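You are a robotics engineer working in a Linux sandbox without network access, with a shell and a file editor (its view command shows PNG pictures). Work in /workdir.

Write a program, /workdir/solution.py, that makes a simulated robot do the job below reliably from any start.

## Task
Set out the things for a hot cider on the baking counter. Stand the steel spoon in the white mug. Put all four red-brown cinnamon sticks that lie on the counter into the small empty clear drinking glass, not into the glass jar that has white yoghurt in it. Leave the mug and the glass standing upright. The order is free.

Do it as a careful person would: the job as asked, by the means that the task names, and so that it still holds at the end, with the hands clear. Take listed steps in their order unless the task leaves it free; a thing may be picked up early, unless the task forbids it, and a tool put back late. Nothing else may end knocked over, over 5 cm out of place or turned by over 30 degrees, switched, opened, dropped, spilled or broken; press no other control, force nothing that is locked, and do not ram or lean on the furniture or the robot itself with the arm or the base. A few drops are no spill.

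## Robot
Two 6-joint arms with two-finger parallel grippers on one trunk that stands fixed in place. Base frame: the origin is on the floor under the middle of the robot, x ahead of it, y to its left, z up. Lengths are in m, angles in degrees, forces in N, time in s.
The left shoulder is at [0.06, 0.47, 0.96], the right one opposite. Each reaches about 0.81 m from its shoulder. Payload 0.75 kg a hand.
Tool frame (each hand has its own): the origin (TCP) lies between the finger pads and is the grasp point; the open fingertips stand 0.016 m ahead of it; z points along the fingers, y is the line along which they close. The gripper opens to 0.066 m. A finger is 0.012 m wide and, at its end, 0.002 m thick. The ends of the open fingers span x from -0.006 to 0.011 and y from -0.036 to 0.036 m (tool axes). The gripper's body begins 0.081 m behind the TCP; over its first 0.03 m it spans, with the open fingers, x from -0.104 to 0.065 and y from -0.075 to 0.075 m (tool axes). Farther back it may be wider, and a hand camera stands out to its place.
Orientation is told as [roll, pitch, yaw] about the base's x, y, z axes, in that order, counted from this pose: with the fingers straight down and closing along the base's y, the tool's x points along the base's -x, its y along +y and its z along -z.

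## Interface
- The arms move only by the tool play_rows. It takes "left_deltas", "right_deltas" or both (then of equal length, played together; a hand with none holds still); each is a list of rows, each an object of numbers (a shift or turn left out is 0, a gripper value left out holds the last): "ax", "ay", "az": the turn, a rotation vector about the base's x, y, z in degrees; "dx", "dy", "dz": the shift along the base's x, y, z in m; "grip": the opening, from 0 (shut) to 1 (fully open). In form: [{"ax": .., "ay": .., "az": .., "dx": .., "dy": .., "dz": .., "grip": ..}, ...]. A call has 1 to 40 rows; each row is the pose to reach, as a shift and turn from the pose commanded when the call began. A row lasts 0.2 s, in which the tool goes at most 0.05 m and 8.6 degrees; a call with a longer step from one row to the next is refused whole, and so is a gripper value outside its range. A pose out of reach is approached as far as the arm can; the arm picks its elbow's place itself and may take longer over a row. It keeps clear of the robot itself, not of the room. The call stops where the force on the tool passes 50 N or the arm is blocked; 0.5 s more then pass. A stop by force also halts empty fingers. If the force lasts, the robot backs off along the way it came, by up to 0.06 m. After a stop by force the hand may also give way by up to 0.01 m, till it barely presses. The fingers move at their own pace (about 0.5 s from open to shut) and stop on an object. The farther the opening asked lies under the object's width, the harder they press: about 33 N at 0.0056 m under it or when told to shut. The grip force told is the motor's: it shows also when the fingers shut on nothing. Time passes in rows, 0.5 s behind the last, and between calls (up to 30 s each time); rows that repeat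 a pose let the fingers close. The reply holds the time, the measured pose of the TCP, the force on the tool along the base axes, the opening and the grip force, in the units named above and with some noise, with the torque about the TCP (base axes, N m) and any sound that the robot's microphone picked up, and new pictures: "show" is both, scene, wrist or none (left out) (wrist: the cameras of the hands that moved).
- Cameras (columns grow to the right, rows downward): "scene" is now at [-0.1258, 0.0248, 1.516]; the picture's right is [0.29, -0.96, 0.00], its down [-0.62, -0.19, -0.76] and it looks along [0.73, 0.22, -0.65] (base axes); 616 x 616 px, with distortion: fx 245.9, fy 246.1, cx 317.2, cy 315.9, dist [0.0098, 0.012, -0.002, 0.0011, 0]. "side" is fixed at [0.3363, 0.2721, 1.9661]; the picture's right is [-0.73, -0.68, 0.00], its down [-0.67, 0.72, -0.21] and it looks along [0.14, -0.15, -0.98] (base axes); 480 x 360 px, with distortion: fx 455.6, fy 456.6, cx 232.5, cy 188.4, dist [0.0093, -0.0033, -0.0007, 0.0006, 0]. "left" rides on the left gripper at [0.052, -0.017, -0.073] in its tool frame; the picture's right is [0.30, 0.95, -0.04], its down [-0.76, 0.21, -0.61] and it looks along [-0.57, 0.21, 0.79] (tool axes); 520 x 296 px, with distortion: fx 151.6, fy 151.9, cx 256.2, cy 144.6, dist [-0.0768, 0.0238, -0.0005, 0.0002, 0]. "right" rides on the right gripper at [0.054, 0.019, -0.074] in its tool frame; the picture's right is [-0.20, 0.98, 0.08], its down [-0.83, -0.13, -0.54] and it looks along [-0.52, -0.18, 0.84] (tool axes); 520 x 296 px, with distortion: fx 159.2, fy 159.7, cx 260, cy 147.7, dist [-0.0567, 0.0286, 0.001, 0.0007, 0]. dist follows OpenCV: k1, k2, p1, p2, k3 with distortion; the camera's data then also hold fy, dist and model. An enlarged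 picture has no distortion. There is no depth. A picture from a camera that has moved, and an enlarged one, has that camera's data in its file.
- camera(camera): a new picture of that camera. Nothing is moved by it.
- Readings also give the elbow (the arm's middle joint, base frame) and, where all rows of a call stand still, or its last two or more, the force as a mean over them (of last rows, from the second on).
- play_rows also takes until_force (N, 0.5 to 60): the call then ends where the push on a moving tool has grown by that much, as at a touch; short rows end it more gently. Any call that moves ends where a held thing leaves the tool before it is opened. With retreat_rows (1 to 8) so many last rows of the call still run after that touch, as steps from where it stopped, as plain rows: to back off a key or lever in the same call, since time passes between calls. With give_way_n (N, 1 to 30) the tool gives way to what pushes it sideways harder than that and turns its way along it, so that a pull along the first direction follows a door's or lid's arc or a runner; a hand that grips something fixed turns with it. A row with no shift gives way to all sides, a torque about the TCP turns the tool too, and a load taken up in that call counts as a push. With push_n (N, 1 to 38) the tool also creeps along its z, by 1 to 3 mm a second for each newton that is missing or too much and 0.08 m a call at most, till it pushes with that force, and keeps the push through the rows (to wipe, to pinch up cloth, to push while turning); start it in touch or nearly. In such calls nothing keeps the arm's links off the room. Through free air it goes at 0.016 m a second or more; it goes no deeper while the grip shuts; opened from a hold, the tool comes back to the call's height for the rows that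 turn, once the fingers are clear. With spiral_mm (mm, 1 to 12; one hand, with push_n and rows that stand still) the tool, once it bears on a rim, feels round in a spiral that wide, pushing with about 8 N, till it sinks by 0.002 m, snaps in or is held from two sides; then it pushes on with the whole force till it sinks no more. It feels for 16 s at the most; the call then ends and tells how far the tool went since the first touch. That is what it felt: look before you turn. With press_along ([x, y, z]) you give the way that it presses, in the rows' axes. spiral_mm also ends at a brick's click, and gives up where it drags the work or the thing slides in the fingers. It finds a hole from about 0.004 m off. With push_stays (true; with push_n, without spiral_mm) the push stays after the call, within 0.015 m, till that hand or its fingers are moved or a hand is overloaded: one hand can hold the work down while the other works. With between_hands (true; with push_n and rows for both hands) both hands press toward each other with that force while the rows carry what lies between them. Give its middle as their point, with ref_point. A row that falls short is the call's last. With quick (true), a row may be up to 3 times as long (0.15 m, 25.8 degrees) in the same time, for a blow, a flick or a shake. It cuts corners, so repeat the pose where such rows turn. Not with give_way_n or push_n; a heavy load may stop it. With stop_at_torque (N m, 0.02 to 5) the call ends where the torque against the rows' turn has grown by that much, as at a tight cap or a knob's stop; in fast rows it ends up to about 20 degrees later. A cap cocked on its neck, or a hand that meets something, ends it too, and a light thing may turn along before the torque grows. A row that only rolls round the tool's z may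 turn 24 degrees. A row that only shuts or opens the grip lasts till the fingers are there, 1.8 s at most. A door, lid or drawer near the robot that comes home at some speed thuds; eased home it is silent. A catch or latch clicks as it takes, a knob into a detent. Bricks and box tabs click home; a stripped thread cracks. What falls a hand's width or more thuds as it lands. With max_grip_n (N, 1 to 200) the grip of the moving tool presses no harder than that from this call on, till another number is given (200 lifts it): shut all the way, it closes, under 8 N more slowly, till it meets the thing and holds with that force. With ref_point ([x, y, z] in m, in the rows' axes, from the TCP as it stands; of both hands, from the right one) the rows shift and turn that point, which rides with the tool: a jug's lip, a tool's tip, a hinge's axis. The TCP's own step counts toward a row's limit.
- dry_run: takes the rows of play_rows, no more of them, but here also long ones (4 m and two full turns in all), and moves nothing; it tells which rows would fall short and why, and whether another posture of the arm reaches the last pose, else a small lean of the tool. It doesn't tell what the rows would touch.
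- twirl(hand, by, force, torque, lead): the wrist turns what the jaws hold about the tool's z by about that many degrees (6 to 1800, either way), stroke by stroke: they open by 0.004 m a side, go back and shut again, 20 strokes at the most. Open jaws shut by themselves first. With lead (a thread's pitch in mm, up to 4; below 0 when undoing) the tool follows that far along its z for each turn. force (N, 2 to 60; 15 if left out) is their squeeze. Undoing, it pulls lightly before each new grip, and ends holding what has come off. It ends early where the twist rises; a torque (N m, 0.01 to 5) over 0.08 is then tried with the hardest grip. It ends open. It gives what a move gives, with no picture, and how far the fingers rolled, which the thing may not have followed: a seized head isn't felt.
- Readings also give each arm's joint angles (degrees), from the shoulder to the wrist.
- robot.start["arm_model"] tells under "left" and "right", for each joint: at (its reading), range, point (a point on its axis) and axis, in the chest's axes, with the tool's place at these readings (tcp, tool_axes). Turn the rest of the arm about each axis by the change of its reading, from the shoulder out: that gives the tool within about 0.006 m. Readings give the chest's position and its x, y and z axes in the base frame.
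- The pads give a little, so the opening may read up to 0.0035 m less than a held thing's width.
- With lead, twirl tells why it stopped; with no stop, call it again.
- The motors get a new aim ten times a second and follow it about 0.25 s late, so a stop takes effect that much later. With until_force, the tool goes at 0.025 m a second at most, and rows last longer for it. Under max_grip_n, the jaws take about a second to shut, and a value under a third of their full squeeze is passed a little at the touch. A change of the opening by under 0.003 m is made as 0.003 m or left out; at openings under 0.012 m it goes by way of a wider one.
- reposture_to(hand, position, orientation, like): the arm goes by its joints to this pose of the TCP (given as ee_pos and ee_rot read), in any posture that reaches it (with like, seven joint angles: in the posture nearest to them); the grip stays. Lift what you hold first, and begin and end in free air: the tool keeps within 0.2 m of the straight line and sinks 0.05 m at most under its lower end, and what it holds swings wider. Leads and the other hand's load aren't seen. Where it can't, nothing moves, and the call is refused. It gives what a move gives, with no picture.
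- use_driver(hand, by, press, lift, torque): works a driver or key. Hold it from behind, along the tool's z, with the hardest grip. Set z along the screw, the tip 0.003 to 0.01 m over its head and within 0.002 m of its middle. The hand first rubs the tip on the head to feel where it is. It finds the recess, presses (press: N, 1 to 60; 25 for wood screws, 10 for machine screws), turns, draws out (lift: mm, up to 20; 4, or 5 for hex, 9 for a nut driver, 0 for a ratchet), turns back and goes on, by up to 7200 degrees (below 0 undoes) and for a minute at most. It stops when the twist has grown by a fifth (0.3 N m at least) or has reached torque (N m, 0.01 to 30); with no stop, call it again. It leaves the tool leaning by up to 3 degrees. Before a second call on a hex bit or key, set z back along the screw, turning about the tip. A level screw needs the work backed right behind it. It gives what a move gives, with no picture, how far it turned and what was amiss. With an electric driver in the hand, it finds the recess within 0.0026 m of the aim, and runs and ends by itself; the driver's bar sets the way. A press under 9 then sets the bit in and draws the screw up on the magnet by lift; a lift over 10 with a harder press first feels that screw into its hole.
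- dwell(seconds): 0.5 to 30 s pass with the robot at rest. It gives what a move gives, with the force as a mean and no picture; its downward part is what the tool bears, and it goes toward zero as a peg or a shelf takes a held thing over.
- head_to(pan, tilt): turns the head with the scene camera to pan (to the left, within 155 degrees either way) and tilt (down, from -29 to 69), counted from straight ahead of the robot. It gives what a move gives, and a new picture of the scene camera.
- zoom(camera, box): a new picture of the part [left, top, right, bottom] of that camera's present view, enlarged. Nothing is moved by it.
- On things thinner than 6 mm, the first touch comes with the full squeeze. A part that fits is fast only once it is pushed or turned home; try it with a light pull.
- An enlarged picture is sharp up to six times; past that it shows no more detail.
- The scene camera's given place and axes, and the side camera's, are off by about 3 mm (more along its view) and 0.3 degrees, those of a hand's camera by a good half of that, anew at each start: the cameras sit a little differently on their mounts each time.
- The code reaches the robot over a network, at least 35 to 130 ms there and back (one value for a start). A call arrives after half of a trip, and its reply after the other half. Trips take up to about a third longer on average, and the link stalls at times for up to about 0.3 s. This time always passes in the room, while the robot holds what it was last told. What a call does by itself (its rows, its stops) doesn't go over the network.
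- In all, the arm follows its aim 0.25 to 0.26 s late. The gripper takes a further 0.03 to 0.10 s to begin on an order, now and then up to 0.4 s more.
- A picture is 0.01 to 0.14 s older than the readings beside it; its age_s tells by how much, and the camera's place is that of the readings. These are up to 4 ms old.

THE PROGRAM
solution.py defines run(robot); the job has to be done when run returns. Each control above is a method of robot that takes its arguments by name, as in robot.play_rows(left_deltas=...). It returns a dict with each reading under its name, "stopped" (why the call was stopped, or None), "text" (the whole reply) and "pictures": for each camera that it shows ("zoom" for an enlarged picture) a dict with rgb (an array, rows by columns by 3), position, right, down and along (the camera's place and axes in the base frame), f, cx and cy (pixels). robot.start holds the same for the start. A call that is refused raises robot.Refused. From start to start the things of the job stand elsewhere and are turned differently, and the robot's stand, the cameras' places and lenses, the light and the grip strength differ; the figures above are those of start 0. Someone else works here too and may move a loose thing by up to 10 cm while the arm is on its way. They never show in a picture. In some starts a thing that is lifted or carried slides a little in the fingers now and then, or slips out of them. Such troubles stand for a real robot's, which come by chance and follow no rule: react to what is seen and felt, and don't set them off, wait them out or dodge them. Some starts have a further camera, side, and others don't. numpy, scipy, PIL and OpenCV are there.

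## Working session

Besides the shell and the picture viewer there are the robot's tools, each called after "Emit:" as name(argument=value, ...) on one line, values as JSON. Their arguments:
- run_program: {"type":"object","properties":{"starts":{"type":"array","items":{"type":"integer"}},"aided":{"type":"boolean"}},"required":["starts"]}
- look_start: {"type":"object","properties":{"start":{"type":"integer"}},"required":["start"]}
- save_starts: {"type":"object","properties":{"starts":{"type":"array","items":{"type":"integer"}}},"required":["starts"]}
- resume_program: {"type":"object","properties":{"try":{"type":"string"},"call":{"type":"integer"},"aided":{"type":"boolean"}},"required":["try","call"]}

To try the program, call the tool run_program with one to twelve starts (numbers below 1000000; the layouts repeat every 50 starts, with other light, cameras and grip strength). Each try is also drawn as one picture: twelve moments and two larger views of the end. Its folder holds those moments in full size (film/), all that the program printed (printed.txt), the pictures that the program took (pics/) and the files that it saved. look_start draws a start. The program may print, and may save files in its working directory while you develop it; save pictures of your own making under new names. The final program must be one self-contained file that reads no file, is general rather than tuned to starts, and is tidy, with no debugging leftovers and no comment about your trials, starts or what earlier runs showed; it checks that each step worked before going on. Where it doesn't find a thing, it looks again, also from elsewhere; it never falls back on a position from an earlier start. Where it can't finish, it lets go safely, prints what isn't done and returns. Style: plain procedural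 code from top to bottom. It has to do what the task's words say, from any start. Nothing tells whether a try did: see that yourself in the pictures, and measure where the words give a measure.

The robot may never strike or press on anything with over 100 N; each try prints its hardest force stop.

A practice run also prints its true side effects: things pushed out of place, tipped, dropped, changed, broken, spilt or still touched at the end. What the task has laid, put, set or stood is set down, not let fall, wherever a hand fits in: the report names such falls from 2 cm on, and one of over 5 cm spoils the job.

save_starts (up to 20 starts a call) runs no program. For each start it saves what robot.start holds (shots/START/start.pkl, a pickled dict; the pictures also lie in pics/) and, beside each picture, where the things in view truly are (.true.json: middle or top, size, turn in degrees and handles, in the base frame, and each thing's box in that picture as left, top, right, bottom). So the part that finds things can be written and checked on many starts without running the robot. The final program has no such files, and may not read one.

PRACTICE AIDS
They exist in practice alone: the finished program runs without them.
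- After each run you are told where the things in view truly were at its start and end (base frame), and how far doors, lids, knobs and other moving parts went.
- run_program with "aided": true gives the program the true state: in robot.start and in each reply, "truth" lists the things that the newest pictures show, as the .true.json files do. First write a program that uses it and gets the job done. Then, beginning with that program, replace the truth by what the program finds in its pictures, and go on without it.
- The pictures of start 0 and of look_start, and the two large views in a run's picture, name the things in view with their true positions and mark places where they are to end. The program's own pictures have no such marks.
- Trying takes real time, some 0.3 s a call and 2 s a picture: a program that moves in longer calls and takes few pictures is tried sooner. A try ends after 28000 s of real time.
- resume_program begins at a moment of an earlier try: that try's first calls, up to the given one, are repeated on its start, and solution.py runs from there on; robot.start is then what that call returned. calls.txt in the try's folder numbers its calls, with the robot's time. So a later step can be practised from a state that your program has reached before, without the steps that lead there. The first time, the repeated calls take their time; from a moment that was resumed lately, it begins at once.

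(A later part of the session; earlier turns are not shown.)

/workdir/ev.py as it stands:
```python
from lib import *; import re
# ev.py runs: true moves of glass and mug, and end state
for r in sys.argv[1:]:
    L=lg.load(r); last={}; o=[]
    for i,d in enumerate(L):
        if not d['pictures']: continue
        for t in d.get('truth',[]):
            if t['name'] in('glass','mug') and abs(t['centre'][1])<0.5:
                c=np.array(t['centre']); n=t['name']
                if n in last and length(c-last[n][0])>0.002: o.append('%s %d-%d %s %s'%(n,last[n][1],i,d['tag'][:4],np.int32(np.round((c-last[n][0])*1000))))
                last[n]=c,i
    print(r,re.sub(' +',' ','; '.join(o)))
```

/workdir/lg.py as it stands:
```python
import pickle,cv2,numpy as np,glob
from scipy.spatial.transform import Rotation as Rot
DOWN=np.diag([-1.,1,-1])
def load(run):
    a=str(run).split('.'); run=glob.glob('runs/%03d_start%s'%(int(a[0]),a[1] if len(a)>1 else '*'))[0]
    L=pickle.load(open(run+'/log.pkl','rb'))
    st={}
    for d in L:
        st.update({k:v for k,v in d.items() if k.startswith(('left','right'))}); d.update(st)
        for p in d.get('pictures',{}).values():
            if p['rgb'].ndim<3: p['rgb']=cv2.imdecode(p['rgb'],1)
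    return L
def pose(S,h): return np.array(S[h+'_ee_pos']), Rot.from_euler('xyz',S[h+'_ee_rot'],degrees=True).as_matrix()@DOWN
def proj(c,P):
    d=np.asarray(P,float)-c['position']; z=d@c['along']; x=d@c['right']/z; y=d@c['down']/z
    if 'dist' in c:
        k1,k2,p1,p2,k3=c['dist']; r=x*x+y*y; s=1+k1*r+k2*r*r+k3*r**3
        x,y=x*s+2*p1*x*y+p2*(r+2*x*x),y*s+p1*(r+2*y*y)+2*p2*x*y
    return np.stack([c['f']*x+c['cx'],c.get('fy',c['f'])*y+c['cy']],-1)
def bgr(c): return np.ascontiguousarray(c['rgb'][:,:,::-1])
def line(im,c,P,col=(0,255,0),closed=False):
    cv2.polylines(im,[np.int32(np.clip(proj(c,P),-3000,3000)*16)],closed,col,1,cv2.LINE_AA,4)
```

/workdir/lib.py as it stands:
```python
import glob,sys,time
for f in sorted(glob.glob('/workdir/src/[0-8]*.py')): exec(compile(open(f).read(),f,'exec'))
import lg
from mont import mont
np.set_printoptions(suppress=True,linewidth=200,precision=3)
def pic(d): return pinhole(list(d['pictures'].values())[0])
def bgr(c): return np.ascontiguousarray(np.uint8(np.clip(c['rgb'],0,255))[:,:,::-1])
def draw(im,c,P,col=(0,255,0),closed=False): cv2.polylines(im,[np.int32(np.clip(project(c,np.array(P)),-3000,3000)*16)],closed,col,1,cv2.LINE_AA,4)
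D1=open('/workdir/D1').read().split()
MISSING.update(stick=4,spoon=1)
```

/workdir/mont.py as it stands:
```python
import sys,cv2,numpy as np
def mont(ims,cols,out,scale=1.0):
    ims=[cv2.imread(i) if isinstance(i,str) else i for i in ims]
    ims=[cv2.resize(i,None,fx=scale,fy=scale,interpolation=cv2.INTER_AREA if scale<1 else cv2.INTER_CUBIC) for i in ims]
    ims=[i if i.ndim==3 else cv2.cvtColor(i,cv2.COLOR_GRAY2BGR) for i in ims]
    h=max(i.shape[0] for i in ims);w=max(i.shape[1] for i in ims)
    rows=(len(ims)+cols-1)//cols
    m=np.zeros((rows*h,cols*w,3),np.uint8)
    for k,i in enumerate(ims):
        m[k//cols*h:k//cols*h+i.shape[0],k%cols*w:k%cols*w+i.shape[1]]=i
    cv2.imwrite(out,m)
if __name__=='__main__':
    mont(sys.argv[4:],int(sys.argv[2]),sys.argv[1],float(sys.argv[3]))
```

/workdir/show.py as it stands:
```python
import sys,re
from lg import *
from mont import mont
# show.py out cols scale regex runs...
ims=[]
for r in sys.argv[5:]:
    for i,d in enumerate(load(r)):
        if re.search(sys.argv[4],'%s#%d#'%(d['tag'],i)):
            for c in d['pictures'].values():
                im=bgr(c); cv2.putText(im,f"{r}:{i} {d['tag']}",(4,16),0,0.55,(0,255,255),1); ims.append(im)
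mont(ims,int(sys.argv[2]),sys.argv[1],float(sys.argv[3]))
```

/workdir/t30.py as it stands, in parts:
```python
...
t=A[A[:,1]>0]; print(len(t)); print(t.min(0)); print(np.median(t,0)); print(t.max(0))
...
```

Emit:
run_program(starts=[50,52,54,56,59,61,62,64,66], aided=true)

```text
start 50: the program ran to its end; ended at 282 s after 178 calls; force stops 0; side effects: none; picture: runs/013_start50/film.png
truly, at the start (base frame, m): spoon middle [0.487, -0.045, 0.907], turned -94.0 degrees; mug middle [0.684, 0.151, 0.957], turned -129.0 degrees; cinnamon stick middle [0.506, 0.203, 0.908], turned 0.0 degrees; glass middle [0.664, 0.3, 0.95], turned -152.0 degrees; cinnamon stick middle [0.493, 0.32, 0.908], turned 74.0 degrees; cinnamon stick middle [0.589, 0.255, 0.908], turned -27.0 degrees; cinnamon stick middle [0.591, 0.156, 0.908], turned -22.0 degrees; fruit dryer dial middle [0.704, -0.373, 1.106], turned to 0.0 degrees (shut 0.0, open 90.0); recipe sheet middle [0.539, -0.706, 0.904], its own corners [[0.598, -0.592, 0.903], [0.452, -0.611, 0.903], [0.479, -0.82, 0.903], [0.626, -0.8, 0.903]], 100% lying open; mug middle [0.227, -0.833, 0.949], turned 147.0 degrees; fruit dryer door middle [0.703, -0.468, 0.992], turned to 0.0 degrees (shut 0.0, open 110.0)
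truly, at the end (base frame, m): spoon middle [0.676, 0.177, 0.994], turned -25.0 degrees; mug middle [0.683, 0.151, 0.957], turned -129.0 degrees; cinnamon stick middle [0.672, 0.31, 0.95], turned 174.0 degrees; glass middle [0.664, 0.3, 0.95], turned -152.0 degrees; cinnamon stick middle [0.676, 0.291, 0.95], turned 155.0 degrees; cinnamon stick middle [0.665, 0.285, 0.95], turned 155.0 degrees; cinnamon stick middle [0.658, 0.307, 0.948], turned -110.0 degrees; pastry brush middle [0.564, 0.567, 0.909], turned -130.0 degrees
truly, parts that move: fruit dryer dial turns from 0 (shut) to 90 (open) degrees: 0 at the start, 0 to 0 on the way, 0 at the end; fruit dryer door turns from 0 (shut) to 110 (open) degrees: 0 at the start, 0 to 0 on the way, 0 at the end; top pan drawer slides from 0 (shut) to 418 (open) mm: 71 at the start, 71 to 71 on the way, 71 at the end; blender dial turns from 0 (shut) to 70 (open) degrees: 0 at the start, 0 to 0 on the way, 0 at the end; yoghurt maker dial turns from 0 (shut) to 90 (open) degrees: 0 at the start, 0 to 0 on the way, 0 at the end; yoghurt maker door turns from 0 (shut) to 110 (open) degrees: 0 at the start, 0 to 0 on the way, 0 at the end; blender whisk turns from 0 (shut) to 360 (open) degrees: -0 at the start, -0 to -0 on the way, -0 at the end

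start 52: the program ran to its end; ended at 282 s after 173 calls; force stops 0; side effects: none; picture: runs/013_start52/film.png
truly, at the start (base frame, m): spoon middle [0.332, -0.218, 0.907], turned -112.0 degrees; mug middle [0.475, -0.057, 0.953], turned 95.0 degrees; cinnamon stick middle [0.355, 0.147, 0.908], turned -116.0 degrees; glass middle [0.509, 0.11, 0.947], turned -55.0 degrees; cinnamon stick middle [0.431, 0.254, 0.908], turned -107.0 degrees; cinnamon stick middle [0.302, 0.205, 0.908], turned -54.0 degrees; cinnamon stick middle [0.395, 0.056, 0.908], turned -29.0 degrees; fruit dryer dial middle [0.573, -0.489, 1.106], turned to 0.0 degrees (shut 0.0, open 90.0); apple ring middle [0.415, -0.331, 0.92], turned 80.0 degrees; fruit dryer door middle [0.579, -0.584, 0.992], turned to 0.0 degrees (shut 0.0, open 110.0); apple ring middle [0.429, -0.254, 0.92], turned 80.0 degrees; apple board middle [0.429, -0.254, 0.91], turned -100.0 degrees; apple ring middle [0.443, -0.178, 0.92], turned 80.0 degrees; pastry brush middle [0.334, 0.428, 0.909], turned -82.0 degrees; yoghurt maker dial middle [0.605, -0.048, 1.076], turned to 0.0 degrees (shut 0.0, open 90.0); blender dial middle [0.598, 0.207, 0.943], turned to 0.0 degrees (shut 0.0, open 70.0)
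truly, at the end (base frame, m): spoon middle [0.501, -0.079, 0.991], turned 172.0 degrees; mug middle [0.476, -0.057, 0.953], turned 95.0 degrees; cinnamon stick middle [0.497, 0.113, 0.948], turned -173.0 degrees; glass middle [0.509, 0.11, 0.947], turned -55.0 degrees; cinnamon stick middle [0.516, 0.126, 0.948], turned -172.0 degrees; cinnamon stick middle [0.514, 0.096, 0.949], turned 40.0 degrees; cinnamon stick middle [0.503, 0.094, 0.948], turned -6.0 degrees; pastry brush middle [0.334, 0.428, 0.909], turned -82.0 degrees; fruit dryer dial middle [0.573, -0.489, 1.106], turned to 0.0 degrees (shut 0.0, open 90.0); apple ring middle [0.415, -0.331, 0.92], turned 80.0 degrees; oil dish middle [0.491, 0.376, 0.922], turned 59.0 degrees; flour bowl middle [0.5, 0.59, 0.929], turned 106.0 degrees; apple ring middle [0.429, -0.254, 0.92], turned 80.0 degrees; fruit dryer door middle [0.579, -0.584, 0.992], turned to 0.0 degrees (shut 0.0, open 110.0); apple board middle [0.429, -0.254, 0.91], turned -100.0 degrees; pale ale bottle middle [0.599, 0.37, 1.018], turned 130.0 degrees
truly, parts that move: fruit dryer dial turns from 0 (shut) to 90 (open) degrees: 0 at the start, 0 to 0 on the way, 0 at the end; fruit dryer door turns from 0 (shut) to 110 (open) degrees: 0 at the start, 0 to 0 on the way, 0 at the end; yoghurt maker dial turns from 0 (shut) to 90 (open) degrees: 0 at the start, 0 to 0 on the way, 0 at the end; blender dial turns from 0 (shut) to 70 (open) degrees: 0 at the start, 0 to 0 on the way, 0 at the end; top pan drawer slides from 0 (shut) to 418 (open) mm: 0 at the start, 0 to 0 on the way, 0 at the end; yoghurt maker door turns from 0 (shut) to 110 (open) degrees: 0 at the start, 0 to 0 on the way, 0 at the end; blender whisk turns from 0 (shut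) to 360 (open) degrees: -0 at the start, -0 to -0 on the way, -0 at the end

start 54: the program ran to its end; ended at 292 s after 184 calls; force stops 0; side effects: none; picture: runs/013_start54/film.png
truly, at the start (base frame, m): spoon middle [0.381, -0.196, 0.905], turned 88.0 degrees; mug middle [0.558, -0.062, 0.948], turned -87.0 degrees; cinnamon stick middle [0.365, 0.131, 0.907], turned 97.0 degrees; glass middle [0.602, 0.088, 0.949], turned -170.0 degrees; cinnamon stick middle [0.378, 0.208, 0.907], turned -28.0 degrees; cinnamon stick middle [0.47, 0.213, 0.907], turned 15.0 degrees; cinnamon stick middle [0.455, -0.034, 0.907], turned -50.0 degrees; apple ring middle [0.492, -0.376, 0.917], turned 56.0 degrees; fruit dryer dial middle [0.617, -0.53, 1.104], turned to 0.0 degrees (shut 0.0, open 90.0); apple ring middle [0.531, -0.318, 0.917], turned 56.0 degrees; apple board middle [0.531, -0.318, 0.907], turned -124.0 degrees; fruit dryer door middle [0.623, -0.625, 0.99], turned to 0.0 degrees (shut 0.0, open 110.0); pastry brush middle [0.413, 0.392, 0.907], turned -118.0 degrees; apple ring middle [0.571, -0.259, 0.917], turned 56.0 degrees
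truly, at the end (base frame, m): spoon middle [0.576, -0.053, 0.98], turned 151.0 degrees; mug middle [0.559, -0.062, 0.948], turned -87.0 degrees; cinnamon stick middle [0.616, 0.079, 0.947], turned -15.0 degrees; glass middle [0.601, 0.089, 0.949], turned -171.0 degrees; cinnamon stick middle [0.602, 0.076, 0.947], turned 165.0 degrees; cinnamon stick middle [0.601, 0.107, 0.947], turned -11.0 degrees; cinnamon stick middle [0.6, 0.089, 0.943], turned 11.0 degrees; pastry brush middle [0.413, 0.392, 0.907], turned -118.0 degrees; fruit dryer dial middle [0.617, -0.53, 1.104], turned to 0.0 degrees (shut 0.0, open 90.0); apple ring middle [0.492, -0.376, 0.917], turned 56.0 degrees; apple ring middle [0.531, -0.318, 0.917], turned 56.0 degrees; oil dish middle [0.564, 0.388, 0.92], turned 107.0 degrees
truly, parts that move: fruit dryer dial turns from 0 (shut) to 90 (open) degrees: 0 at the start, 0 to 0 on the way, 0 at the end; fruit dryer door turns from 0 (shut) to 110 (open) degrees: 0 at the start, 0 to 0 on the way, 0 at the end; blender dial turns from 0 (shut) to 70 (open) degrees: 0 at the start, 0 to 0 on the way, 0 at the end; top pan drawer slides from 0 (shut) to 418 (open) mm: 0 at the start, 0 to 0 on the way, 0 at the end; blender whisk turns from 0 (shut) to 360 (open) degrees: -0 at the start, -0 to -0 on the way, -0 at the end; yoghurt maker dial turns from 0 (shut) to 90 (open) degrees: 0 at the start, 0 to 0 on the way, 0 at the end; yoghurt maker door turns from 0 (shut) to 110 (open) degrees: 0 at the start, 0 to 0 on the way, 0 at the end

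start 56: the program ran to its end; ended at 275 s after 175 calls; force stops 0; side effects: none; picture: runs/013_start56/film.png
truly, at the start (base frame, m): spoon middle [0.353, -0.215, 0.906], turned -85.0 degrees; mug middle [0.541, -0.049, 0.955], turned -110.0 degrees; cinnamon stick middle [0.442, 0.019, 0.907], turned 92.0 degrees; glass middle [0.553, 0.053, 0.947], turned -150.0 degrees; cinnamon stick middle [0.381, 0.259, 0.907], turned -115.0 degrees; cinnamon stick middle [0.394, 0.153, 0.907], turned -152.0 degrees; cinnamon stick middle [0.339, -0.026, 0.907], turned -85.0 degrees; pale ale bottle middle [0.489, -0.461, 1.017], turned 124.0 degrees; fruit dryer dial middle [0.629, -0.529, 1.105], turned to 0.0 degrees (shut 0.0, open 90.0); apple ring middle [0.517, -0.335, 0.918], turned 85.0 degrees; apple ring middle [0.523, -0.264, 0.918], turned 85.0 degrees; apple board middle [0.523, -0.264, 0.908], turned -95.0 degrees; oil dish middle [0.448, 0.339, 0.92], turned 50.0 degrees; pastry brush middle [0.336, 0.418, 0.908], turned -80.0 degrees; fruit dryer door middle [0.639, -0.623, 0.991], turned to 0.0 degrees (shut 0.0, open 110.0); apple ring middle [0.529, -0.194, 0.918], turned 85.0 degrees
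truly, at the end (base frame, m): spoon middle [0.561, -0.031, 0.982], turned 177.0 degrees; mug middle [0.541, -0.049, 0.955], turned -110.0 degrees; cinnamon stick middle [0.553, 0.067, 0.944], turned -42.0 degrees; glass middle [0.553, 0.053, 0.947], turned -150.0 degrees; cinnamon stick middle [0.549, 0.042, 0.944], turned -142.0 degrees; cinnamon stick middle [0.562, 0.048, 0.944], turned -41.0 degrees; cinnamon stick middle [0.539, 0.054, 0.944], turned 143.0 degrees; pale ale bottle middle [0.489, -0.461, 1.017], turned 124.0 degrees; pastry brush middle [0.336, 0.418, 0.908], turned -80.0 degrees; flour bowl middle [0.459, 0.491, 0.927], turned 60.0 degrees; oil dish middle [0.448, 0.339, 0.92], turned 50.0 degrees; fruit dryer dial middle [0.629, -0.529, 1.105], turned to 0.0 degrees (shut 0.0, open 90.0); rice bowl middle [0.484, 0.636, 0.932], turned 39.0 degrees; apple ring middle [0.517, -0.335, 0.918], turned 85.0 degrees
truly, parts that move: fruit dryer dial turns from 0 (shut) to 90 (open) degrees: 0 at the start, 0 to 0 on the way, 0 at the end; fruit dryer door turns from 0 (shut) to 110 (open) degrees: 0 at the start, 0 to 0 on the way, 0 at the end; blender dial turns from 0 (shut) to 70 (open) degrees: 0 at the start, 0 to 0 on the way, 0 at the end; top pan drawer slides from 0 (shut) to 418 (open) mm: 0 at the start, 0 to 0 on the way, 0 at the end; blender whisk turns from 0 (shut) to 360 (open) degrees: -0 at the start, -0 to -0 on the way, -0 at the end; yoghurt maker dial turns from 0 (shut) to 90 (open) degrees: 0 at the start, 0 to 0 on the way, 0 at the end; yoghurt maker door turns from 0 (shut) to 110 (open) degrees: 0 at the start, 0 to 0 on the way, 0 at the end

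start 59: the program ran to its end; ended at 382 s after 219 calls; force stops 0; side effects: none; picture: runs/013_start59/film.png
truly, at the start (base frame, m): spoon middle [0.38, -0.241, 0.897], turned 94.0 degrees; mug middle [0.548, -0.097, 0.944], turned 67.0 degrees; cinnamon stick middle [0.362, -0.045, 0.898], turned -62.0 degrees; glass middle [0.581, 0.102, 0.941], turned 84.0 degrees; cinnamon stick middle [0.457, 0.08, 0.898], turned -162.0 degrees; cinnamon stick middle [0.393, 0.238, 0.898], turned -34.0 degrees; cinnamon stick middle [0.457, -0.039, 0.898], turned 109.0 degrees; yoghurt maker dial middle [0.661, -0.107, 1.065], turned to 0.0 degrees (shut 0.0, open 90.0); apple ring middle [0.535, -0.313, 0.909], turned 63.0 degrees; apple ring middle [0.502, -0.378, 0.909], turned 63.0 degrees; apple board middle [0.502, -0.378, 0.899], turned -117.0 degrees; pastry brush middle [0.416, 0.434, 0.898], turned -73.0 degrees
truly, at the end (base frame, m): spoon middle [0.335, -0.273, 0.897], turned 42.0 degrees; mug middle [0.548, -0.097, 0.944], turned 67.0 degrees; cinnamon stick middle [0.575, 0.099, 0.937], turned 136.0 degrees; glass middle [0.581, 0.102, 0.941], turned 84.0 degrees; cinnamon stick middle [0.596, 0.094, 0.937], turned -44.0 degrees; cinnamon stick middle [0.581, 0.085, 0.937], turned -45.0 degrees; cinnamon stick middle [0.592, 0.11, 0.937], turned -44.0 degrees; pastry brush middle [0.416, 0.434, 0.898], turned -73.0 degrees; apple ring middle [0.469, -0.443, 0.909], turned 63.0 degrees; fruit dryer dial middle [0.618, -0.547, 1.095], turned to 0.0 degrees (shut 0.0, open 90.0); flour bowl middle [0.498, 0.494, 0.918], turned 79.0 degrees; apple ring middle [0.502, -0.378, 0.909], turned 63.0 degrees; apple board middle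 [0.502, -0.378, 0.899], turned -117.0 degrees; apple ring middle [0.535, -0.313, 0.909], turned 63.0 degrees
truly, parts that move: yoghurt maker dial turns from 0 (shut) to 90 (open) degrees: 0 at the start, 0 to 0 on the way, 0 at the end; fruit dryer dial turns from 0 (shut) to 90 (open) degrees: 0 at the start, 0 to 0 on the way, 0 at the end; blender dial turns from 0 (shut) to 70 (open) degrees: 0 at the start, 0 to 0 on the way, 0 at the end; top pan drawer slides from 0 (shut) to 418 (open) mm: 0 at the start, 0 to 0 on the way, 0 at the end; yoghurt maker door turns from 0 (shut) to 110 (open) degrees: 0 at the start, 0 to 0 on the way, 0 at the end; blender whisk turns from 0 (shut) to 360 (open) degrees: -0 at the start, -0 to -0 on the way, -0 at the end; grain mill crank turns from 0 (shut) to 360 (open) degrees: 0 at the start, 0 to 0 on the way, 0 at the end
Not done: the spoon not seen to be in the mug.

start 61: the program did not end by itself; ended at 140 s after 101 calls; force stops 0; side effects: none; picture: runs/013_start61/film.png
truly, at the start (base frame, m): spoon middle [0.367, -0.167, 0.912], turned 95.0 degrees; mug middle [0.551, -0.197, 0.961], turned 166.0 degrees; cinnamon stick middle [0.371, 0.006, 0.913], turned 136.0 degrees; glass middle [0.549, 0.11, 0.954], turned 33.0 degrees; cinnamon stick middle [0.41, 0.091, 0.913], turned -128.0 degrees; cinnamon stick middle [0.403, 0.178, 0.913], turned 30.0 degrees; cinnamon stick middle [0.462, -0.194, 0.913], turned 106.0 degrees; pastry brush middle [0.358, 0.352, 0.913], turned -80.0 degrees; flour bowl middle [0.475, 0.419, 0.933], turned 38.0 degrees; apple ring middle [0.474, -0.481, 0.923], turned 94.0 degrees; apple ring middle [0.469, -0.404, 0.923], turned 94.0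 degrees; apple board middle [0.469, -0.404, 0.914], turned -86.0 degrees; apple ring middle [0.464, -0.326, 0.923], turned 94.0 degrees; rice bowl middle [0.546, 0.587, 0.938], turned 92.0 degrees; fruit dryer dial middle [0.639, -0.607, 1.111], turned to 0.0 degrees (shut 0.0, open 90.0); sea salt box middle [0.604, -0.356, 0.983], turned 30.0 degrees
truly, at the end (base frame, m): spoon middle [0.367, -0.167, 0.912], turned 95.0 degrees; mug middle [0.551, -0.197, 0.961], turned 166.0 degrees; cinnamon stick middle [0.564, 0.109, 0.951], turned -95.0 degrees; glass middle [0.549, 0.11, 0.954], turned 33.0 degrees; cinnamon stick middle [0.41, 0.091, 0.913], turned -128.0 degrees; cinnamon stick middle [0.541, 0.111, 0.95], turned -51.0 degrees; cinnamon stick middle [0.462, -0.194, 0.913], turned 106.0 degrees; pastry brush middle [0.358, 0.352, 0.913], turned -80.0 degrees; flour bowl middle [0.475, 0.419, 0.933], turned 38.0 degrees; apple ring middle [0.474, -0.481, 0.923], turned 94.0 degrees; apple ring middle [0.469, -0.404, 0.923], turned 94.0 degrees; apple board middle [0.469, -0.404, 0.914], turned -86.0 degrees; apple ring middle [0.464, -0.326, 0.923], turned 94.0 degrees; fruit dryer dial middle [0.639, -0.607, 1.111], turned to 0.0 degrees (shut 0.0, open 90.0); rice bowl middle [0.546, 0.587, 0.938], turned 92.0 degrees; sea salt box middle [0.604, -0.356, 0.983], turned 30.0 degrees
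truly, parts that move: fruit dryer dial turns from 0 (shut) to 90 (open) degrees: 0 at the start, 0 to 0 on the way, 0 at the end; blender dial turns from 0 (shut) to 70 (open) degrees: 0 at the start, 0 to 0 on the way, 0 at the end; blender whisk turns from 0 (shut) to 360 (open) degrees: -0 at the start, -0 to -0 on the way, -0 at the end; top pan drawer slides from 0 (shut) to 418 (open) mm: 36.1 at the start, 36.1 to 36.1 on the way, 36.1 at the end; yoghurt maker dial turns from 0 (shut) to 90 (open) degrees: 0 at the start, 0 to 0 on the way, 0 at the end

start 62: the program ran to its end; ended at 260 s after 171 calls; force stops 0; side effects: none; picture: runs/013_start62/film.png
truly, at the start (base frame, m): spoon middle [0.347, -0.062, 0.912], turned 77.0 degrees; mug middle [0.509, 0.019, 0.961], turned 96.0 degrees; cinnamon stick middle [0.377, 0.194, 0.913], turned -169.0 degrees; glass middle [0.56, 0.189, 0.954], turned 29.0 degrees; cinnamon stick middle [0.371, 0.107, 0.913], turned 119.0 degrees; cinnamon stick middle [0.37, 0.323, 0.913], turned 165.0 degrees; cinnamon stick middle [0.314, 0.083, 0.913], turned -86.0 degrees; fruit dryer dial middle [0.556, -0.463, 1.111], turned to 0.0 degrees (shut 0.0, open 90.0); apple ring middle [0.416, -0.304, 0.923], turned 55.0 degrees; fruit dryer door middle [0.559, -0.559, 0.996], turned to 0.0 degrees (shut 0.0, open 110.0); pastry brush middle [0.359, 0.517, 0.914], turned -70.0 degrees; apple ring middle [0.458, -0.245, 0.923], turned 55.0 degrees; apple board middle [0.458, -0.245, 0.914], turned -125.0 degrees; bread crumbs box middle [0.603, 0.387, 0.991], turned -137.0 degrees; oil dish middle [0.486, 0.505, 0.927], turned 45.0 degrees; blender dial middle [0.605, 0.231, 0.948],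 turned to 0.0 degrees (shut 0.0, open 70.0)
truly, at the end (base frame, m): spoon middle [0.525, 0.005, 0.99], turned -167.0 degrees; mug middle [0.509, 0.019, 0.961], turned 96.0 degrees; cinnamon stick middle [0.571, 0.18, 0.954], turned 13.0 degrees; glass middle [0.56, 0.189, 0.954], turned 29.0 degrees; cinnamon stick middle [0.566, 0.206, 0.954], turned 9.0 degrees; cinnamon stick middle [0.559, 0.183, 0.954], turned -18.0 degrees; cinnamon stick middle [0.57, 0.193, 0.953], turned -170.0 degrees; fruit dryer dial middle [0.556, -0.463, 1.111], turned to 0.0 degrees (shut 0.0, open 90.0); pastry brush middle [0.359, 0.517, 0.914], turned -70.0 degrees; apple ring middle [0.416, -0.304, 0.923], turned 55.0 degrees; oil dish middle [0.486, 0.505, 0.927], turned 45.0 degrees; fruit dryer door middle [0.559, -0.559, 0.996], turned to 0.0 degrees (shut 0.0, open 110.0); apple ring middle [0.458, -0.245, 0.923], turned 55.0 degrees; bread crumbs box middle [0.603, 0.387, 0.991], turned -137.0 degrees; apple board middle [0.458, -0.245, 0.914], turned -125.0 degrees; flour bowl middle [0.519, 0.64, 0.933], turned 98.0 degrees
truly, parts that move: fruit dryer dial turns from 0 (shut) to 90 (open) degrees: 0 at the start, 0 to 0 on the way, 0 at the end; fruit dryer door turns from 0 (shut) to 110 (open) degrees: 0 at the start, 0 to 0 on the way, 0 at the end; blender dial turns from 0 (shut) to 70 (open) degrees: 0 at the start, 0 to 0 on the way, 0 at the end; top dryer tray slides from 0 (shut) to 160 (open) mm: 0 at the start, 0 to 0 on the way, 0 at the end; top pan drawer slides from 0 (shut) to 418 (open) mm: 0 at the start, 0 to 0 on the way, 0 at the end; yoghurt maker dial turns from 0 (shut) to 90 (open) degrees: 0 at the start, 0 to 0 on the way, 0 at the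 end; blender whisk turns from 0 (shut) to 360 (open) degrees: -0 at the start, -0 to -0 on the way, -0 at the end; yoghurt maker door turns from 0 (shut) to 110 (open) degrees: 0 at the start, 0 to 0 on the way, 0 at the end

start 64: the program ran to its end; ended at 204 s after 138 calls; force stops 0; side effects: juice glass tipped; juice glass was pushed out of place; picture: runs/013_start64/film.png
truly, at the start (base frame, m): spoon middle [0.438, -0.172, 0.9], turned -106.0 degrees; mug middle [0.634, -0.108, 0.948], turned -165.0 degrees; cinnamon stick middle [0.474, -0.001, 0.901], turned 173.0 degrees; glass middle [0.684, 0.145, 0.944], turned 56.0 degrees; cinnamon stick middle [0.468, 0.056, 0.901], turned -9.0 degrees; cinnamon stick middle [0.57, 0.19, 0.901], turned 63.0 degrees; cinnamon stick middle [0.531, -0.024, 0.901], turned -91.0 degrees; apple ring middle [0.564, -0.271, 0.912], turned 91.0 degrees
truly, at the end (base frame, m): spoon middle [0.438, -0.172, 0.9], turned -106.0 degrees; mug middle [0.634, -0.108, 0.948], turned -165.0 degrees; cinnamon stick middle [0.614, 0.157, 0.905], turned 0.0 degrees; glass middle [0.617, 0.151, 0.924], turned 89.0 degrees; cinnamon stick middle [0.614, 0.144, 0.906], turned 179.0 degrees; cinnamon stick middle [0.57, 0.19, 0.901], turned 63.0 degrees; cinnamon stick middle [0.71, 0.129, 0.93], turned 170.0 degrees; fruit dryer dial middle [0.646, -0.563, 1.099], turned to 0.0 degrees (shut 0.0, open 90.0); apple ring middle [0.567, -0.433, 0.912], turned 91.0 degrees; pastry brush middle [0.543, 0.364, 0.901], turned -76.0 degrees
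truly, parts that move: fruit dryer dial turns from 0 (shut) to 90 (open) degrees: 0 at the start, 0 to 0 on the way, 0 at the end; yoghurt maker dial turns from 0 (shut) to 90 (open) degrees: 0 at the start, 0 to 0 on the way, 0 at the end; blender dial turns from 0 (shut) to 70 (open) degrees: 0 at the start, 0 to 0 on the way, 0 at the end; yoghurt maker door turns from 0 (shut) to 110 (open) degrees: 0 at the start, 0 to 0 on the way, 0 at the end; top pan drawer slides from 0 (shut) to 418 (open) mm: -0 at the start, -0 to -0 on the way, -0 at the end; blender whisk turns from 0 (shut) to 360 (open) degrees: -0 at the start, -0 to -0 on the way, -0 at the end
The glass or the mug is not to be seen standing on the counter.
Not done: 2 of the cinnamon sticks not seen to be in the glass.
Not done: the spoon not seen to be in the mug.

start 66: the program ran to its end; ended at 282 s after 175 calls; force stops 0; side effects: none; picture: runs/013_start66/film.png
truly, at the start (base frame, m): spoon middle [0.36, -0.152, 0.906], turned -88.0 degrees; mug middle [0.549, -0.092, 0.949], turned 19.0 degrees; cinnamon stick middle [0.347, -0.019, 0.907], turned -132.0 degrees; glass middle [0.559, -0.002, 0.944], turned -139.0 degrees; cinnamon stick middle [0.435, 0.189, 0.907], turned -11.0 degrees; cinnamon stick middle [0.461, 0.133, 0.907], turned -165.0 degrees; cinnamon stick middle [0.41, -0.011, 0.907], turned 96.0 degrees; pastry brush middle [0.413, 0.399, 0.907], turned -108.0 degrees; apple ring middle [0.461, -0.36, 0.917], turned 130.0 degrees; fruit dryer dial middle [0.598, -0.54, 1.105], turned to 0.0 degrees (shut 0.0, open 90.0); apple ring middle [0.415, -0.305, 0.917], turned 130.0 degrees; apple board middle [0.461, -0.36, 0.907], turned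 -50.0 degrees; apple ring middle [0.507, -0.416, 0.917], turned 130.0 degrees; rice bowl middle [0.473, 0.688, 0.932], turned 60.0 degrees; oil dish middle [0.551, 0.357, 0.92], turned 53.0 degrees; flour bowl middle [0.565, 0.57, 0.927], turned 38.0 degrees
truly, at the end (base frame, m): spoon middle [0.555, -0.105, 0.984], turned 161.0 degrees; mug middle [0.549, -0.092, 0.949], turned 19.0 degrees; cinnamon stick middle [0.558, 0.011, 0.948], turned 0.0 degrees; glass middle [0.559, -0.002, 0.944], turned -139.0 degrees; cinnamon stick middle [0.577, -0.003, 0.948], turned -22.0 degrees; cinnamon stick middle [0.56, -0.013, 0.948], turned 59.0 degrees; cinnamon stick middle [0.546, 0.006, 0.948], turned -149.0 degrees; pastry brush middle [0.413, 0.399, 0.907], turned -108.0 degrees; fruit dryer dial middle [0.598, -0.54, 1.105], turned to 0.0 degrees (shut 0.0, open 90.0); apple ring middle [0.415, -0.305, 0.917], turned 130.0 degrees; apple ring middle [0.461, -0.36, 0.917], turned 130.0 degrees; apple board middle [0.461, -0.36, 0.907], turned -50.0 degrees; apple ring middle [0.507, -0.416, 0.917], turned 130.0 degrees; rice bowl middle [0.473, 0.688, 0.932], turned 60.0 degrees; oil dish middle [0.551, 0.357, 0.92], turned 53.0 degrees; flour bowl middle [0.565, 0.57, 0.927], turned 38.0 degrees
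truly, parts that move: fruit dryer dial turns from 0 (shut) to 90 (open) degrees: 0 at the start, 0 to 0 on the way, 0 at the end; fruit dryer door turns from 0 (shut) to 110 (open) degrees: 0 at the start, 0 to 0 on the way, 0 at the end; blender dial turns from 0 (shut) to 70 (open) degrees: 0 at the start, 0 to 0 on the way, 0 at the end; blender whisk turns from 0 (shut) to 360 (open) degrees: -0 at the start, -0 to -0 on the way, -0 at the end; yoghurt maker dial turns from 0 (shut) to 90 (open) degrees: 0 at the start, 0 to 0 on the way, 0 at the end; top pan drawer slides from 0 (shut) to 418 (open) mm: 0 at the start, 0 to 0 on the way, 0 at the end; yoghurt maker door turns from 0 (shut) to 110 (open) degrees: 0 at the start, 0 to 0 on the way, 0 at the end
```

```bash
cd /workdir; ls runs/013_start61; cat runs/013_start61/printed.txt | tail; tail -4 runs/013_start61/calls.txt | cut -c1-300; python3 sm.py 13.59 13.64 | cut -c1-150; python3 ev.py 13.{50,52,54,56,59,62,64,66}; python3 t16.py 13.64; free -m
```

```text
calls.txt
film
film.png
pics
printed.txt
solution.py
98 137.4 s zoom
99 137.5 s zoom
100 138.6 s zoom
101 139.5 s zoom
13.59 220 
 10 S4/1 l c3 st t45 s0 f0.78 f0.77 g9.6/13 take+ p3 v0.74 v0.83 put+
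 45 S3/1 ch l c3 st t45 s0 f0.87 f0.87 g9.4/17 take+ p3 v0.70 v0.81 put+
 81 S2/1 ch l c4 st t38 s0 f0.88 f0.87 g9.9/8 take+ p3 v0.81 v0.79 put+
 115 S1/1 ch l c5 st t45 s12 f0.88 f0.84 g9.9/8 take+ p3 v0.68 v0.81 put+
 149 S0/1 ch - cinf r c1 sp t15 s-10 f0.70 f0.68 g9.9/33 take+ p1 STOP158(stopped in row) put-
 167 S0/1 r c0 sp t25 s0 f0.71 f0.72 g9.6/34 take- STOP176(stopped in row)
 186 S0/0
 193 S0/0 LOOK0 - cinf
13.50 
13.52 
13.54 
13.56 
13.59 
13.62 
13.64 glass 27-35 put/ [ 1 -2 0]; glass 62-67 put/ [ 3 -1 0]; glass 68-75 put/ [-1 -4 0]; glass 103-110 put/ [-70 13 -20]
13.66 
13.64 
 l stick: 23[-1 -6 -0 t-0]
 l stick: 58[-0 -5 -0 t-0]
 l stick: 99[4 -7 1 t3]
               total        used        free      shared  buff/cache   available
Mem:            3983         384        3217          13         607        3598
Swap:              0           0           0Traceback (most recent call last):
  File "/workdir/sm.py", line 10, in <module>
    if n=='survey': o+='\n %d S%d/%d'%(i,len(res['stick']),len(res['spoon']))
                                             ~~~^^^^^^^^^
TypeError: 'NoneType' object is not subscriptable
```

View /workdir/runs/013_start61/film.png

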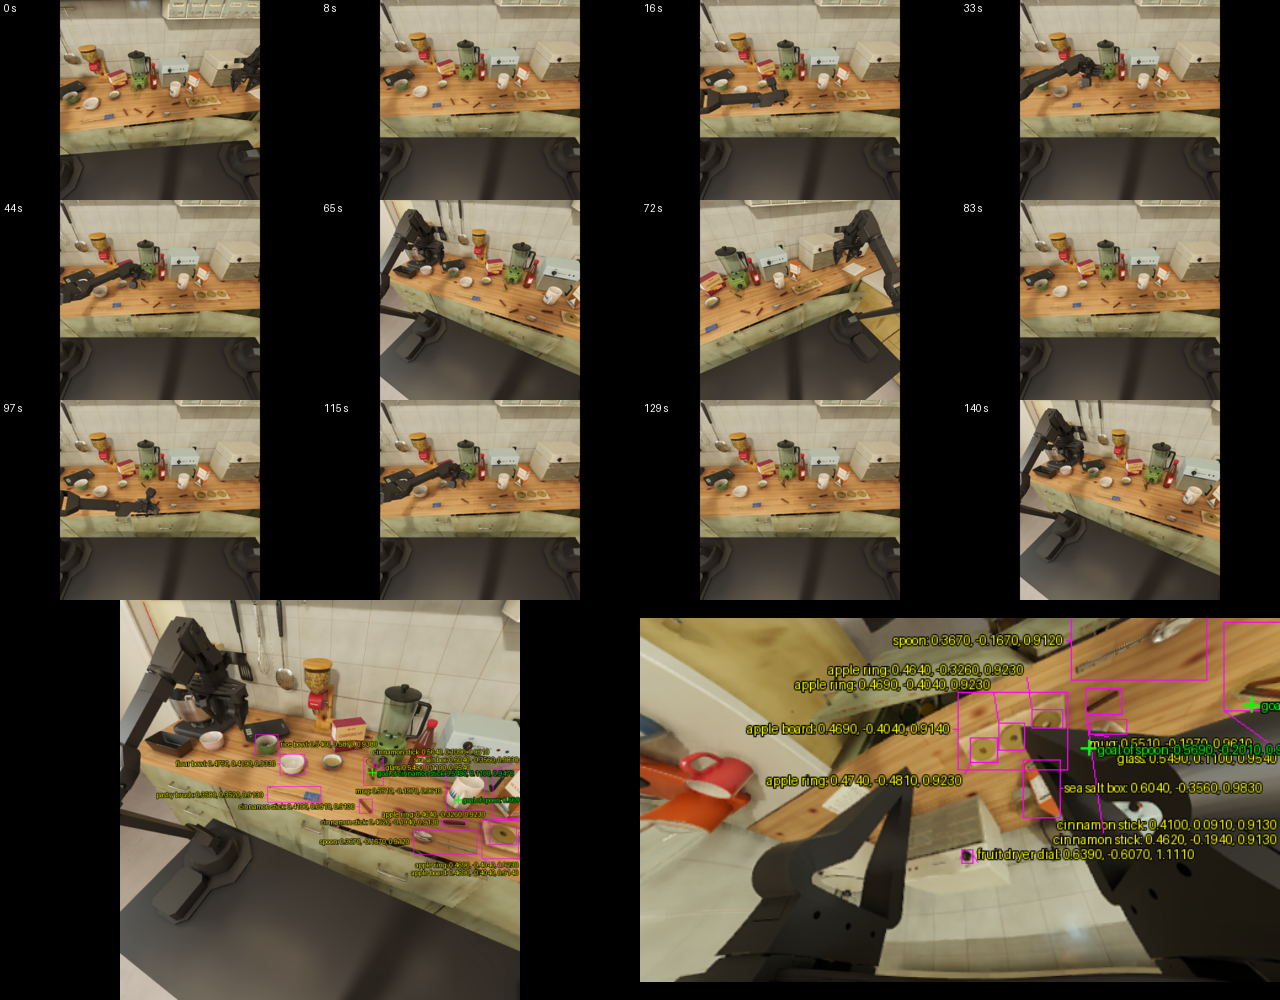

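```bash
cd /workdir; ls runs/013_start61/pics | tail -24 | tr '\n' ' '; cat runs/013_start61/pics/101*.json | head -c 600; echo; sed -i "s/if n=='survey': o+=/if n=='survey' and res: o+=/" sm.py; python3 sm.py 13.64; grep -E '^(9[0-9]|10[0-9]|110) ' runs/013_start64/trace.txt | grep -v locate_hand | cut -c1-200; cat rd.py; python3 show.py v/a.png 4 0.62 'put.*zoom(left|right)' 13.64
```

```text
099_zoom.json 099_zoom.png 104_zoom.json 104_zoom.png 105_zoom.json 105_zoom.png 106_zoom.json 106_zoom.png 107_zoom.json 107_zoom.png 108_zoom.json 108_zoom.png 109_scene.json 109_scene.png 110_zoom.json 110_zoom.png 111_zoom.json 111_zoom.png 112_zoom.json 112_zoom.png 113_zoom.json 113_zoom.png 114_zoom.json 114_zoom.png 
13.64 139 
 10 S4/1 l c8 st t38 s0 f0.74 f0.71 g9.4/10 take+ p8 v0.51 v0.65 put+
 46 S3/1 ch l c7 st t38 s0 f0.73 f0.73 g9.2/13 take+ p8 v0.49 v0.64 put+
 86 S2/1 ch l c9 st t45 s12 f0.85 f0.88 g9.4/13 take+ p8 v0.48 v0.13 put+ HEAD HEAD HEAD HEAD
91 learn True (-0.2348,0.1348,-0.2257,-0.1591,0.0331,-0.048)
91 refind_flat {kind=stick centre=(0.5331,-0.0252,0.9) yaw=88.06 length=0.0664 score=0.8778}
94 learn True (-0.5274)
94 touch_down True
97 take True
97 plan_put {cost=8.222 bearing=-16 tilt=55}
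99 learn True (-0.1978,0.6961,-0.2675,0.0318,0.027,0.0728)
100 refind_glass {kind=glass centre=(0.6869,0.1354,0.9) size=(0.0305,0.096) score=0.47903663}
100 look_into_glass {along=(0.2014,-0.1742,-0.9639) glass=(0.6869,0.1354,0.9)}
100 plan_spots [[(0.6927,0.1323,1.066) (0.6927,0.1323,0.9904)] [(0.6927,0.1343,1.066) (0.6927,0.1343,0.9904)] [(0.6927,0.1423,1.066) (0.6927,0.1423,0.9904)]]
102 learn True (0.0105,-1.393,0.2898,0.0622,-0.0735,0.118)
103 seems_moved False
110 learn True (0.6858,0.3342,0.1222,-0.02,0.0548,-0.0118)
from lib import *; import re
# rd.py run from to
L=lg.load(sys.argv[1]); NOW['eye']=pic(L[1])['position']; h='left'
for i in range(int(sys.argv[2]),min(int(sys.argv[3])+1,len(L))):
    d=L[i]; NOW.update(d); ERRORS.update(L[min(i+1,len(L)-1)]['errors']); a=d['args']
    for x in HANDS:
        if x+'_deltas' in a or a.get('camera')==x: h=x
    tip,turn=pose_now(h); s='%d %s'%(i,d['tag'].replace('/play_rows',''))
    if h+'_deltas' in a:
        w=pose_of(h,L[min(i+1,len(L)-1)]['held'][h][0])[0]
        s+=' n%d tip %s lag %s gap %.1f gf %.0f F %s'%(len(a[h+'_deltas']),np.int32(np.round(tip*1000)),np.round((tip-w)*1000,0),d[h+'_finger_gap']*1000,d[h+'_grasp_force'],np.int32(d[h+'_contact_force']))
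    elif d.get('truth'):
        s+=' '+' '.join('%s%s t%s'%(t['name'][0],np.int32(np.array(t['centre'])*1000),t.get('tilt')) for t in d['truth'] if t['name'] in('cinnamon stick','spoon','glass') and length(t['centre']-tip)<0.13)
    print(re.sub(' +',' ',s))cat: 'runs/013_start61/pics/101*.json': No such file or directory
```

View /workdir/v/a.png

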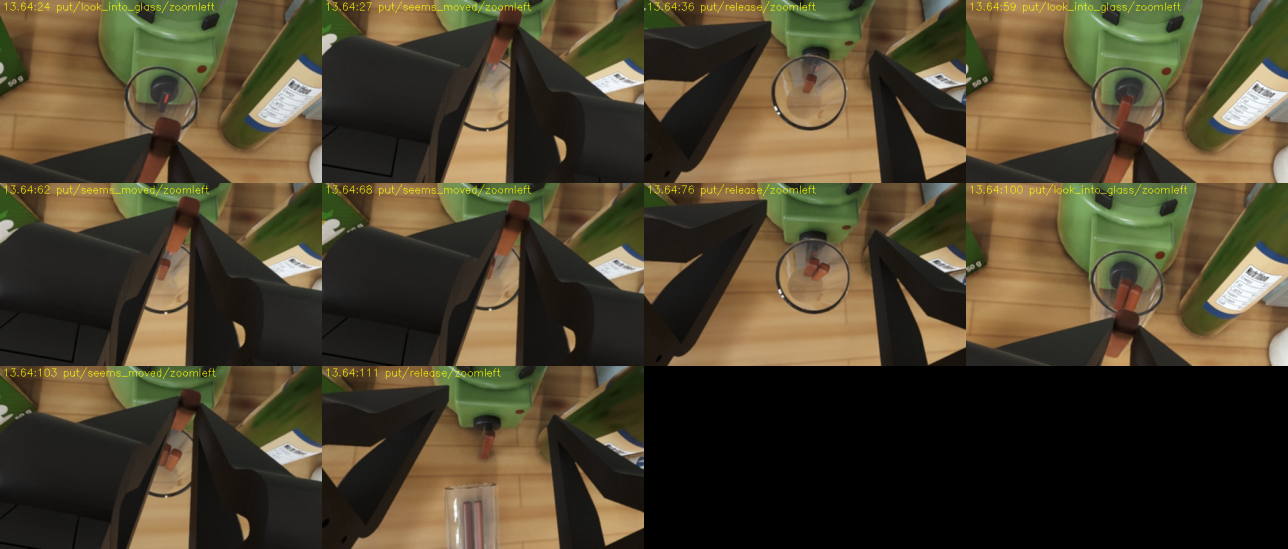

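```bash
cd /workdir; python3 rd.py 13.64 22 36; python3 rd.py 13.64 58 76;  python3 rd.py 13.64 99 111; grep -E 'plan_put|plan_spots|survey' runs/013_start64/trace.txt | cut -c1-210; cat t26.py; python3 -c "
import lg
L=lg.load('13.64')
print([t for t in L[1]['truth'] if t['name'] in('glass','blender dial')])"
```

```text
22 put/travel n2 tip [ 599 170 1074] lag [0. 0. 0.] gap 9.2 gf 10 F [ 15 -13 3]
23 put/look_into_glass/cameraleft c[ 605 169 1051] t93
24 put/look_into_glass/zoomleft c[ 605 169 1051] t93
25 put/settle n8 tip [ 698 141 1066] lag [0. 0. 0.] gap 9.2 gf 10 F [-25 14 -8]
26 put/seems_moved/cameraleft c[ 704 141 1043] t93 g[684 145 944] t0
27 put/seems_moved/zoomleft c[ 704 140 1043] t93 g[684 145 944] t0
28 put/settle n1 tip [ 698 142 1056] lag [0. 0. 0.] gap 9.2 gf 10 F [ 30 -17 6]
29 put/settle n1 tip [ 696 139 1057] lag [0. 0. 0.] gap 9.2 gf 11 F [ 29 -18 5]
30 put/straight n13 tip [697 139 991] lag [ 1. -1. 0.] gap 9.2 gf 10 F [ 7 -5 8]
31 put/release n3 tip [698 139 991] lag [ 1. -1. 1.] gap 14.6 gf 0 F [ 4 -2 2]
32 put/release n5 tip [ 697 141 1032] lag [0. 0. 0.] gap 15.1 gf 0 F [ 0 0 -10]
33 put/release n2 tip [ 708 136 1029] lag [0. 0. 0.] gap 66.1 gf 0 F [-20 12 -3]
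34 put/release n3 tip [ 709 136 1029] lag [0. 0. 0.] gap 66.1 gf 0 F [-8 3 0]
35 put/release/cameraleft c[700 139 939] t90 g[685 143 944] t0
36 put/release/zoomleft c[700 139 939] t90 g[685 143 944] t0
58 put/look_into_glass/cameraleft c[ 606 168 1051] t93
59 put/look_into_glass/zoomleft c[ 606 168 1051] t93
60 put/settle n8 tip [ 697 138 1065] lag [0. 0. 0.] gap 9.2 gf 13 F [-25 15 -8]
61 put/seems_moved/cameraleft c[700 139 939] t90 g[685 143 944] t0 c[ 702 137 1041] t93
62 put/seems_moved/zoomleft c[700 139 939] t90 g[685 143 944] t0 c[ 702 137 1041] t93
63 put/settle n1 tip [ 699 138 1056] lag [0. 0. 0.] gap 9.2 gf 13 F [ 4 -2 6]
64 put/straight n14 tip [ 703 137 1026] lag [ 5. -1. 35.] gap 9.2 gf 13 F [ 5 -2 17]
65 put/straight n8 tip [ 700 137 1067] lag [0. 0. 0.] gap 9.2 gf 13 F [-25 16 -8]
66 put/settle n1 tip [ 695 131 1066] lag [0. 0. 0.] gap 9.2 gf 13 F [ 29 -19 6]
67 put/seems_moved/cameraleft c[703 139 939] t90 g[688 142 944] t0 c[ 699 131 1042] t93
68 put/seems_moved/zoomleft c[703 139 939] t90 g[688 142 944] t0 c[ 699 132 1042] t93
69 put/settle n1 tip [ 695 129 1057] lag [0. 0. 0.] gap 9.2 gf 13 F [ 27 -18 5]
70 put/straight n13 tip [694 128 994] lag [-1. -1. 3.] gap 9.2 gf 13 F [ 4 -3 7]
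71 put/release n3 tip [694 128 994] lag [-1. -1. 3.] gap 14.9 gf 0 F [ 2 -2 1]
72 put/release n5 tip [ 693 128 1028] lag [0. 0. 0.] gap 15.1 gf 0 F [-4 2 -7]
73 put/release n2 tip [ 711 136 1034] lag [0. 0. 0.] gap 66.1 gf 0 F [-26 16 -7]
74 put/release n3 tip [ 711 136 1034] lag [0. 0. 0.] gap 66.1 gf 0 F [-26 15 -6]
75 put/release/cameraleft c[702 134 939] t90 g[687 138 944] t0 c[696 124 939] t90
76 put/release/zoomleft c[702 134 939] t90 g[687 138 944] t0 c[696 124 939] t90
99 put/look_into_glass/cameraleft c[ 612 161 1047] t103
100 put/look_into_glass/zoomleft c[ 612 161 1047] t103
101 put/settle n8 tip [ 693 131 1066] lag [0. 0. 0.] gap 9.4 gf 12 F [-23 15 -8]
102 put/seems_moved/cameraleft c[702 134 939] t90 g[687 138 944] t0 c[696 124 939] t90 c[ 703 129 1039] t102
103 put/seems_moved/zoomleft c[702 134 939] t90 g[687 138 944] t0 c[696 124 939] t90 c[ 703 129 1039] t102
104 put/settle n1 tip [ 692 133 1056] lag [0. 0. 0.] gap 9.4 gf 12 F [ 28 -19 6]
105 put/straight n13 tip [693 133 990] lag [ 0. 0. -1.] gap 9.5 gf 9 F [ 3 -3 6]
106 put/release n3 tip [693 133 990] lag [ 0. 0. -1.] gap 15.5 gf 0 F [ 5 -4 1]
107 put/release n5 tip [ 693 133 1031] lag [0. 0. 0.] gap 15.5 gf 0 F [ 0 0 -6]
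108 put/release n2 tip [ 712 128 1031] lag [0. 0. 0.] gap 65.7 gf 0 F [-26 17 -6]
109 put/release n3 tip [ 712 128 1031] lag [0. 0. 0.] gap 65.7 gf 0 F [-26 16 -6]
110 put/release/cameraleft c[710 129 930] t78
111 put/release/zoomleft c[710 129 930] t78
10 survey {glass={kind=glass centre=(0.6853,0.1443,0.9) size=(0.0305,0.096) score=0.7858} mug={kind=mug centre=(0.6522,-0.1054,0.9) size=(0.0408,0.1052) score=0.6716} stick=[{kind=stick centre=(0.5324,-0.0261,0
20 plan_put {cost=7.582 bearing=-16 tilt=55}
24 plan_spots [[(0.6968,0.1404,1.067) (0.6968,0.1404,0.9907)] [(0.6968,0.1364,1.067) (0.6968,0.1364,0.9907)] [(0.6968,0.1444,1.067) (0.6968,0.1444,0.9907)]]
46 survey {glass={kind=glass centre=(0.6872,0.1418,0.9) size=(0.0305,0.096) score=0.7625} mug={kind=mug centre=(0.6523,-0.1054,0.9) size=(0.0408,0.1052) score=0.6708} stick=[{kind=stick centre=(0.5325,-0.0258,0
55 plan_put {cost=7.6 bearing=-16 tilt=55}
59 plan_spots [[(0.6986,0.1378,1.067) (0.6986,0.1378,0.9909)] [(0.6946,0.1298,1.067) (0.6946,0.1298,0.9909)] [(0.6986,0.1458,1.067) (0.6986,0.1458,0.9909)]]
86 survey {glass={kind=glass centre=(0.6884,0.1365,0.9) size=(0.0305,0.096) score=0.7863} mug={kind=mug centre=(0.6523,-0.1054,0.9) size=(0.0408,0.1052) score=0.6713} stick=[{kind=stick centre=(0.5325,-0.0261,0
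97 plan_put {cost=8.222 bearing=-16 tilt=55}
100 plan_spots [[(0.6927,0.1323,1.066) (0.6927,0.1323,0.9904)] [(0.6927,0.1343,1.066) (0.6927,0.1343,0.9904)] [(0.6927,0.1423,1.066) (0.6927,0.1423,0.9904)]]
138 survey None
from lib import *
ims=[]
for r in sys.argv[1:]:
    L=lg.load(r); NOW['eye']=pic(L[1])['position']; last=None
    for i,d in enumerate(L):
        for t in d.get('trace',[]):
            if t[0]=='look_into_glass' and t[2]: prev=last; last=i
            if t[0]=='plan_spot' and len(t[1][3])==3:
                ves,load,plan,cams=t[1]; hover,tip=t[2]; P=np.array([p+plan['turn']@load['end'] for p in(hover,tip)])-ves['centre']
                c=add_layers(dict(cams[2],rgb=pic(L[prev])['rgb']),True); im=bgr(c); draw(im,c,P+c['glass'])
                cs,_=cv2.findContours(np.uint8(blur(c['red'],1.5)>0.17),cv2.RETR_LIST,1); cv2.drawContours(im,cs,-1,(255,255,0),1)
                u,v=np.int32(project(c,c['glass']+UP*ves['size'][1])); s=int(c['f']*0.04/length(c['glass']+UP*ves['size'][1]-c['position']))
                im=cv2.resize(cv2.getRectSubPix(im,(2*s,2*s),(float(u),float(v))),(250,250),interpolation=cv2.INTER_AREA); cv2.putText(im,f"{r}:{i} z{P[1,2]*1000:.0f}",(4,16),0,0.5,(0,255,255),1); ims.append(im)
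mont(ims,6,'v/a.png')
[{'name': 'glass', 'centre': [0.684, 0.145, 0.944], 'size': [0.061, 0.06, 0.096], 'yaw': 56.0, 'tilt': 0, 'foot_top_z': [0.896, 0.992]}]
```

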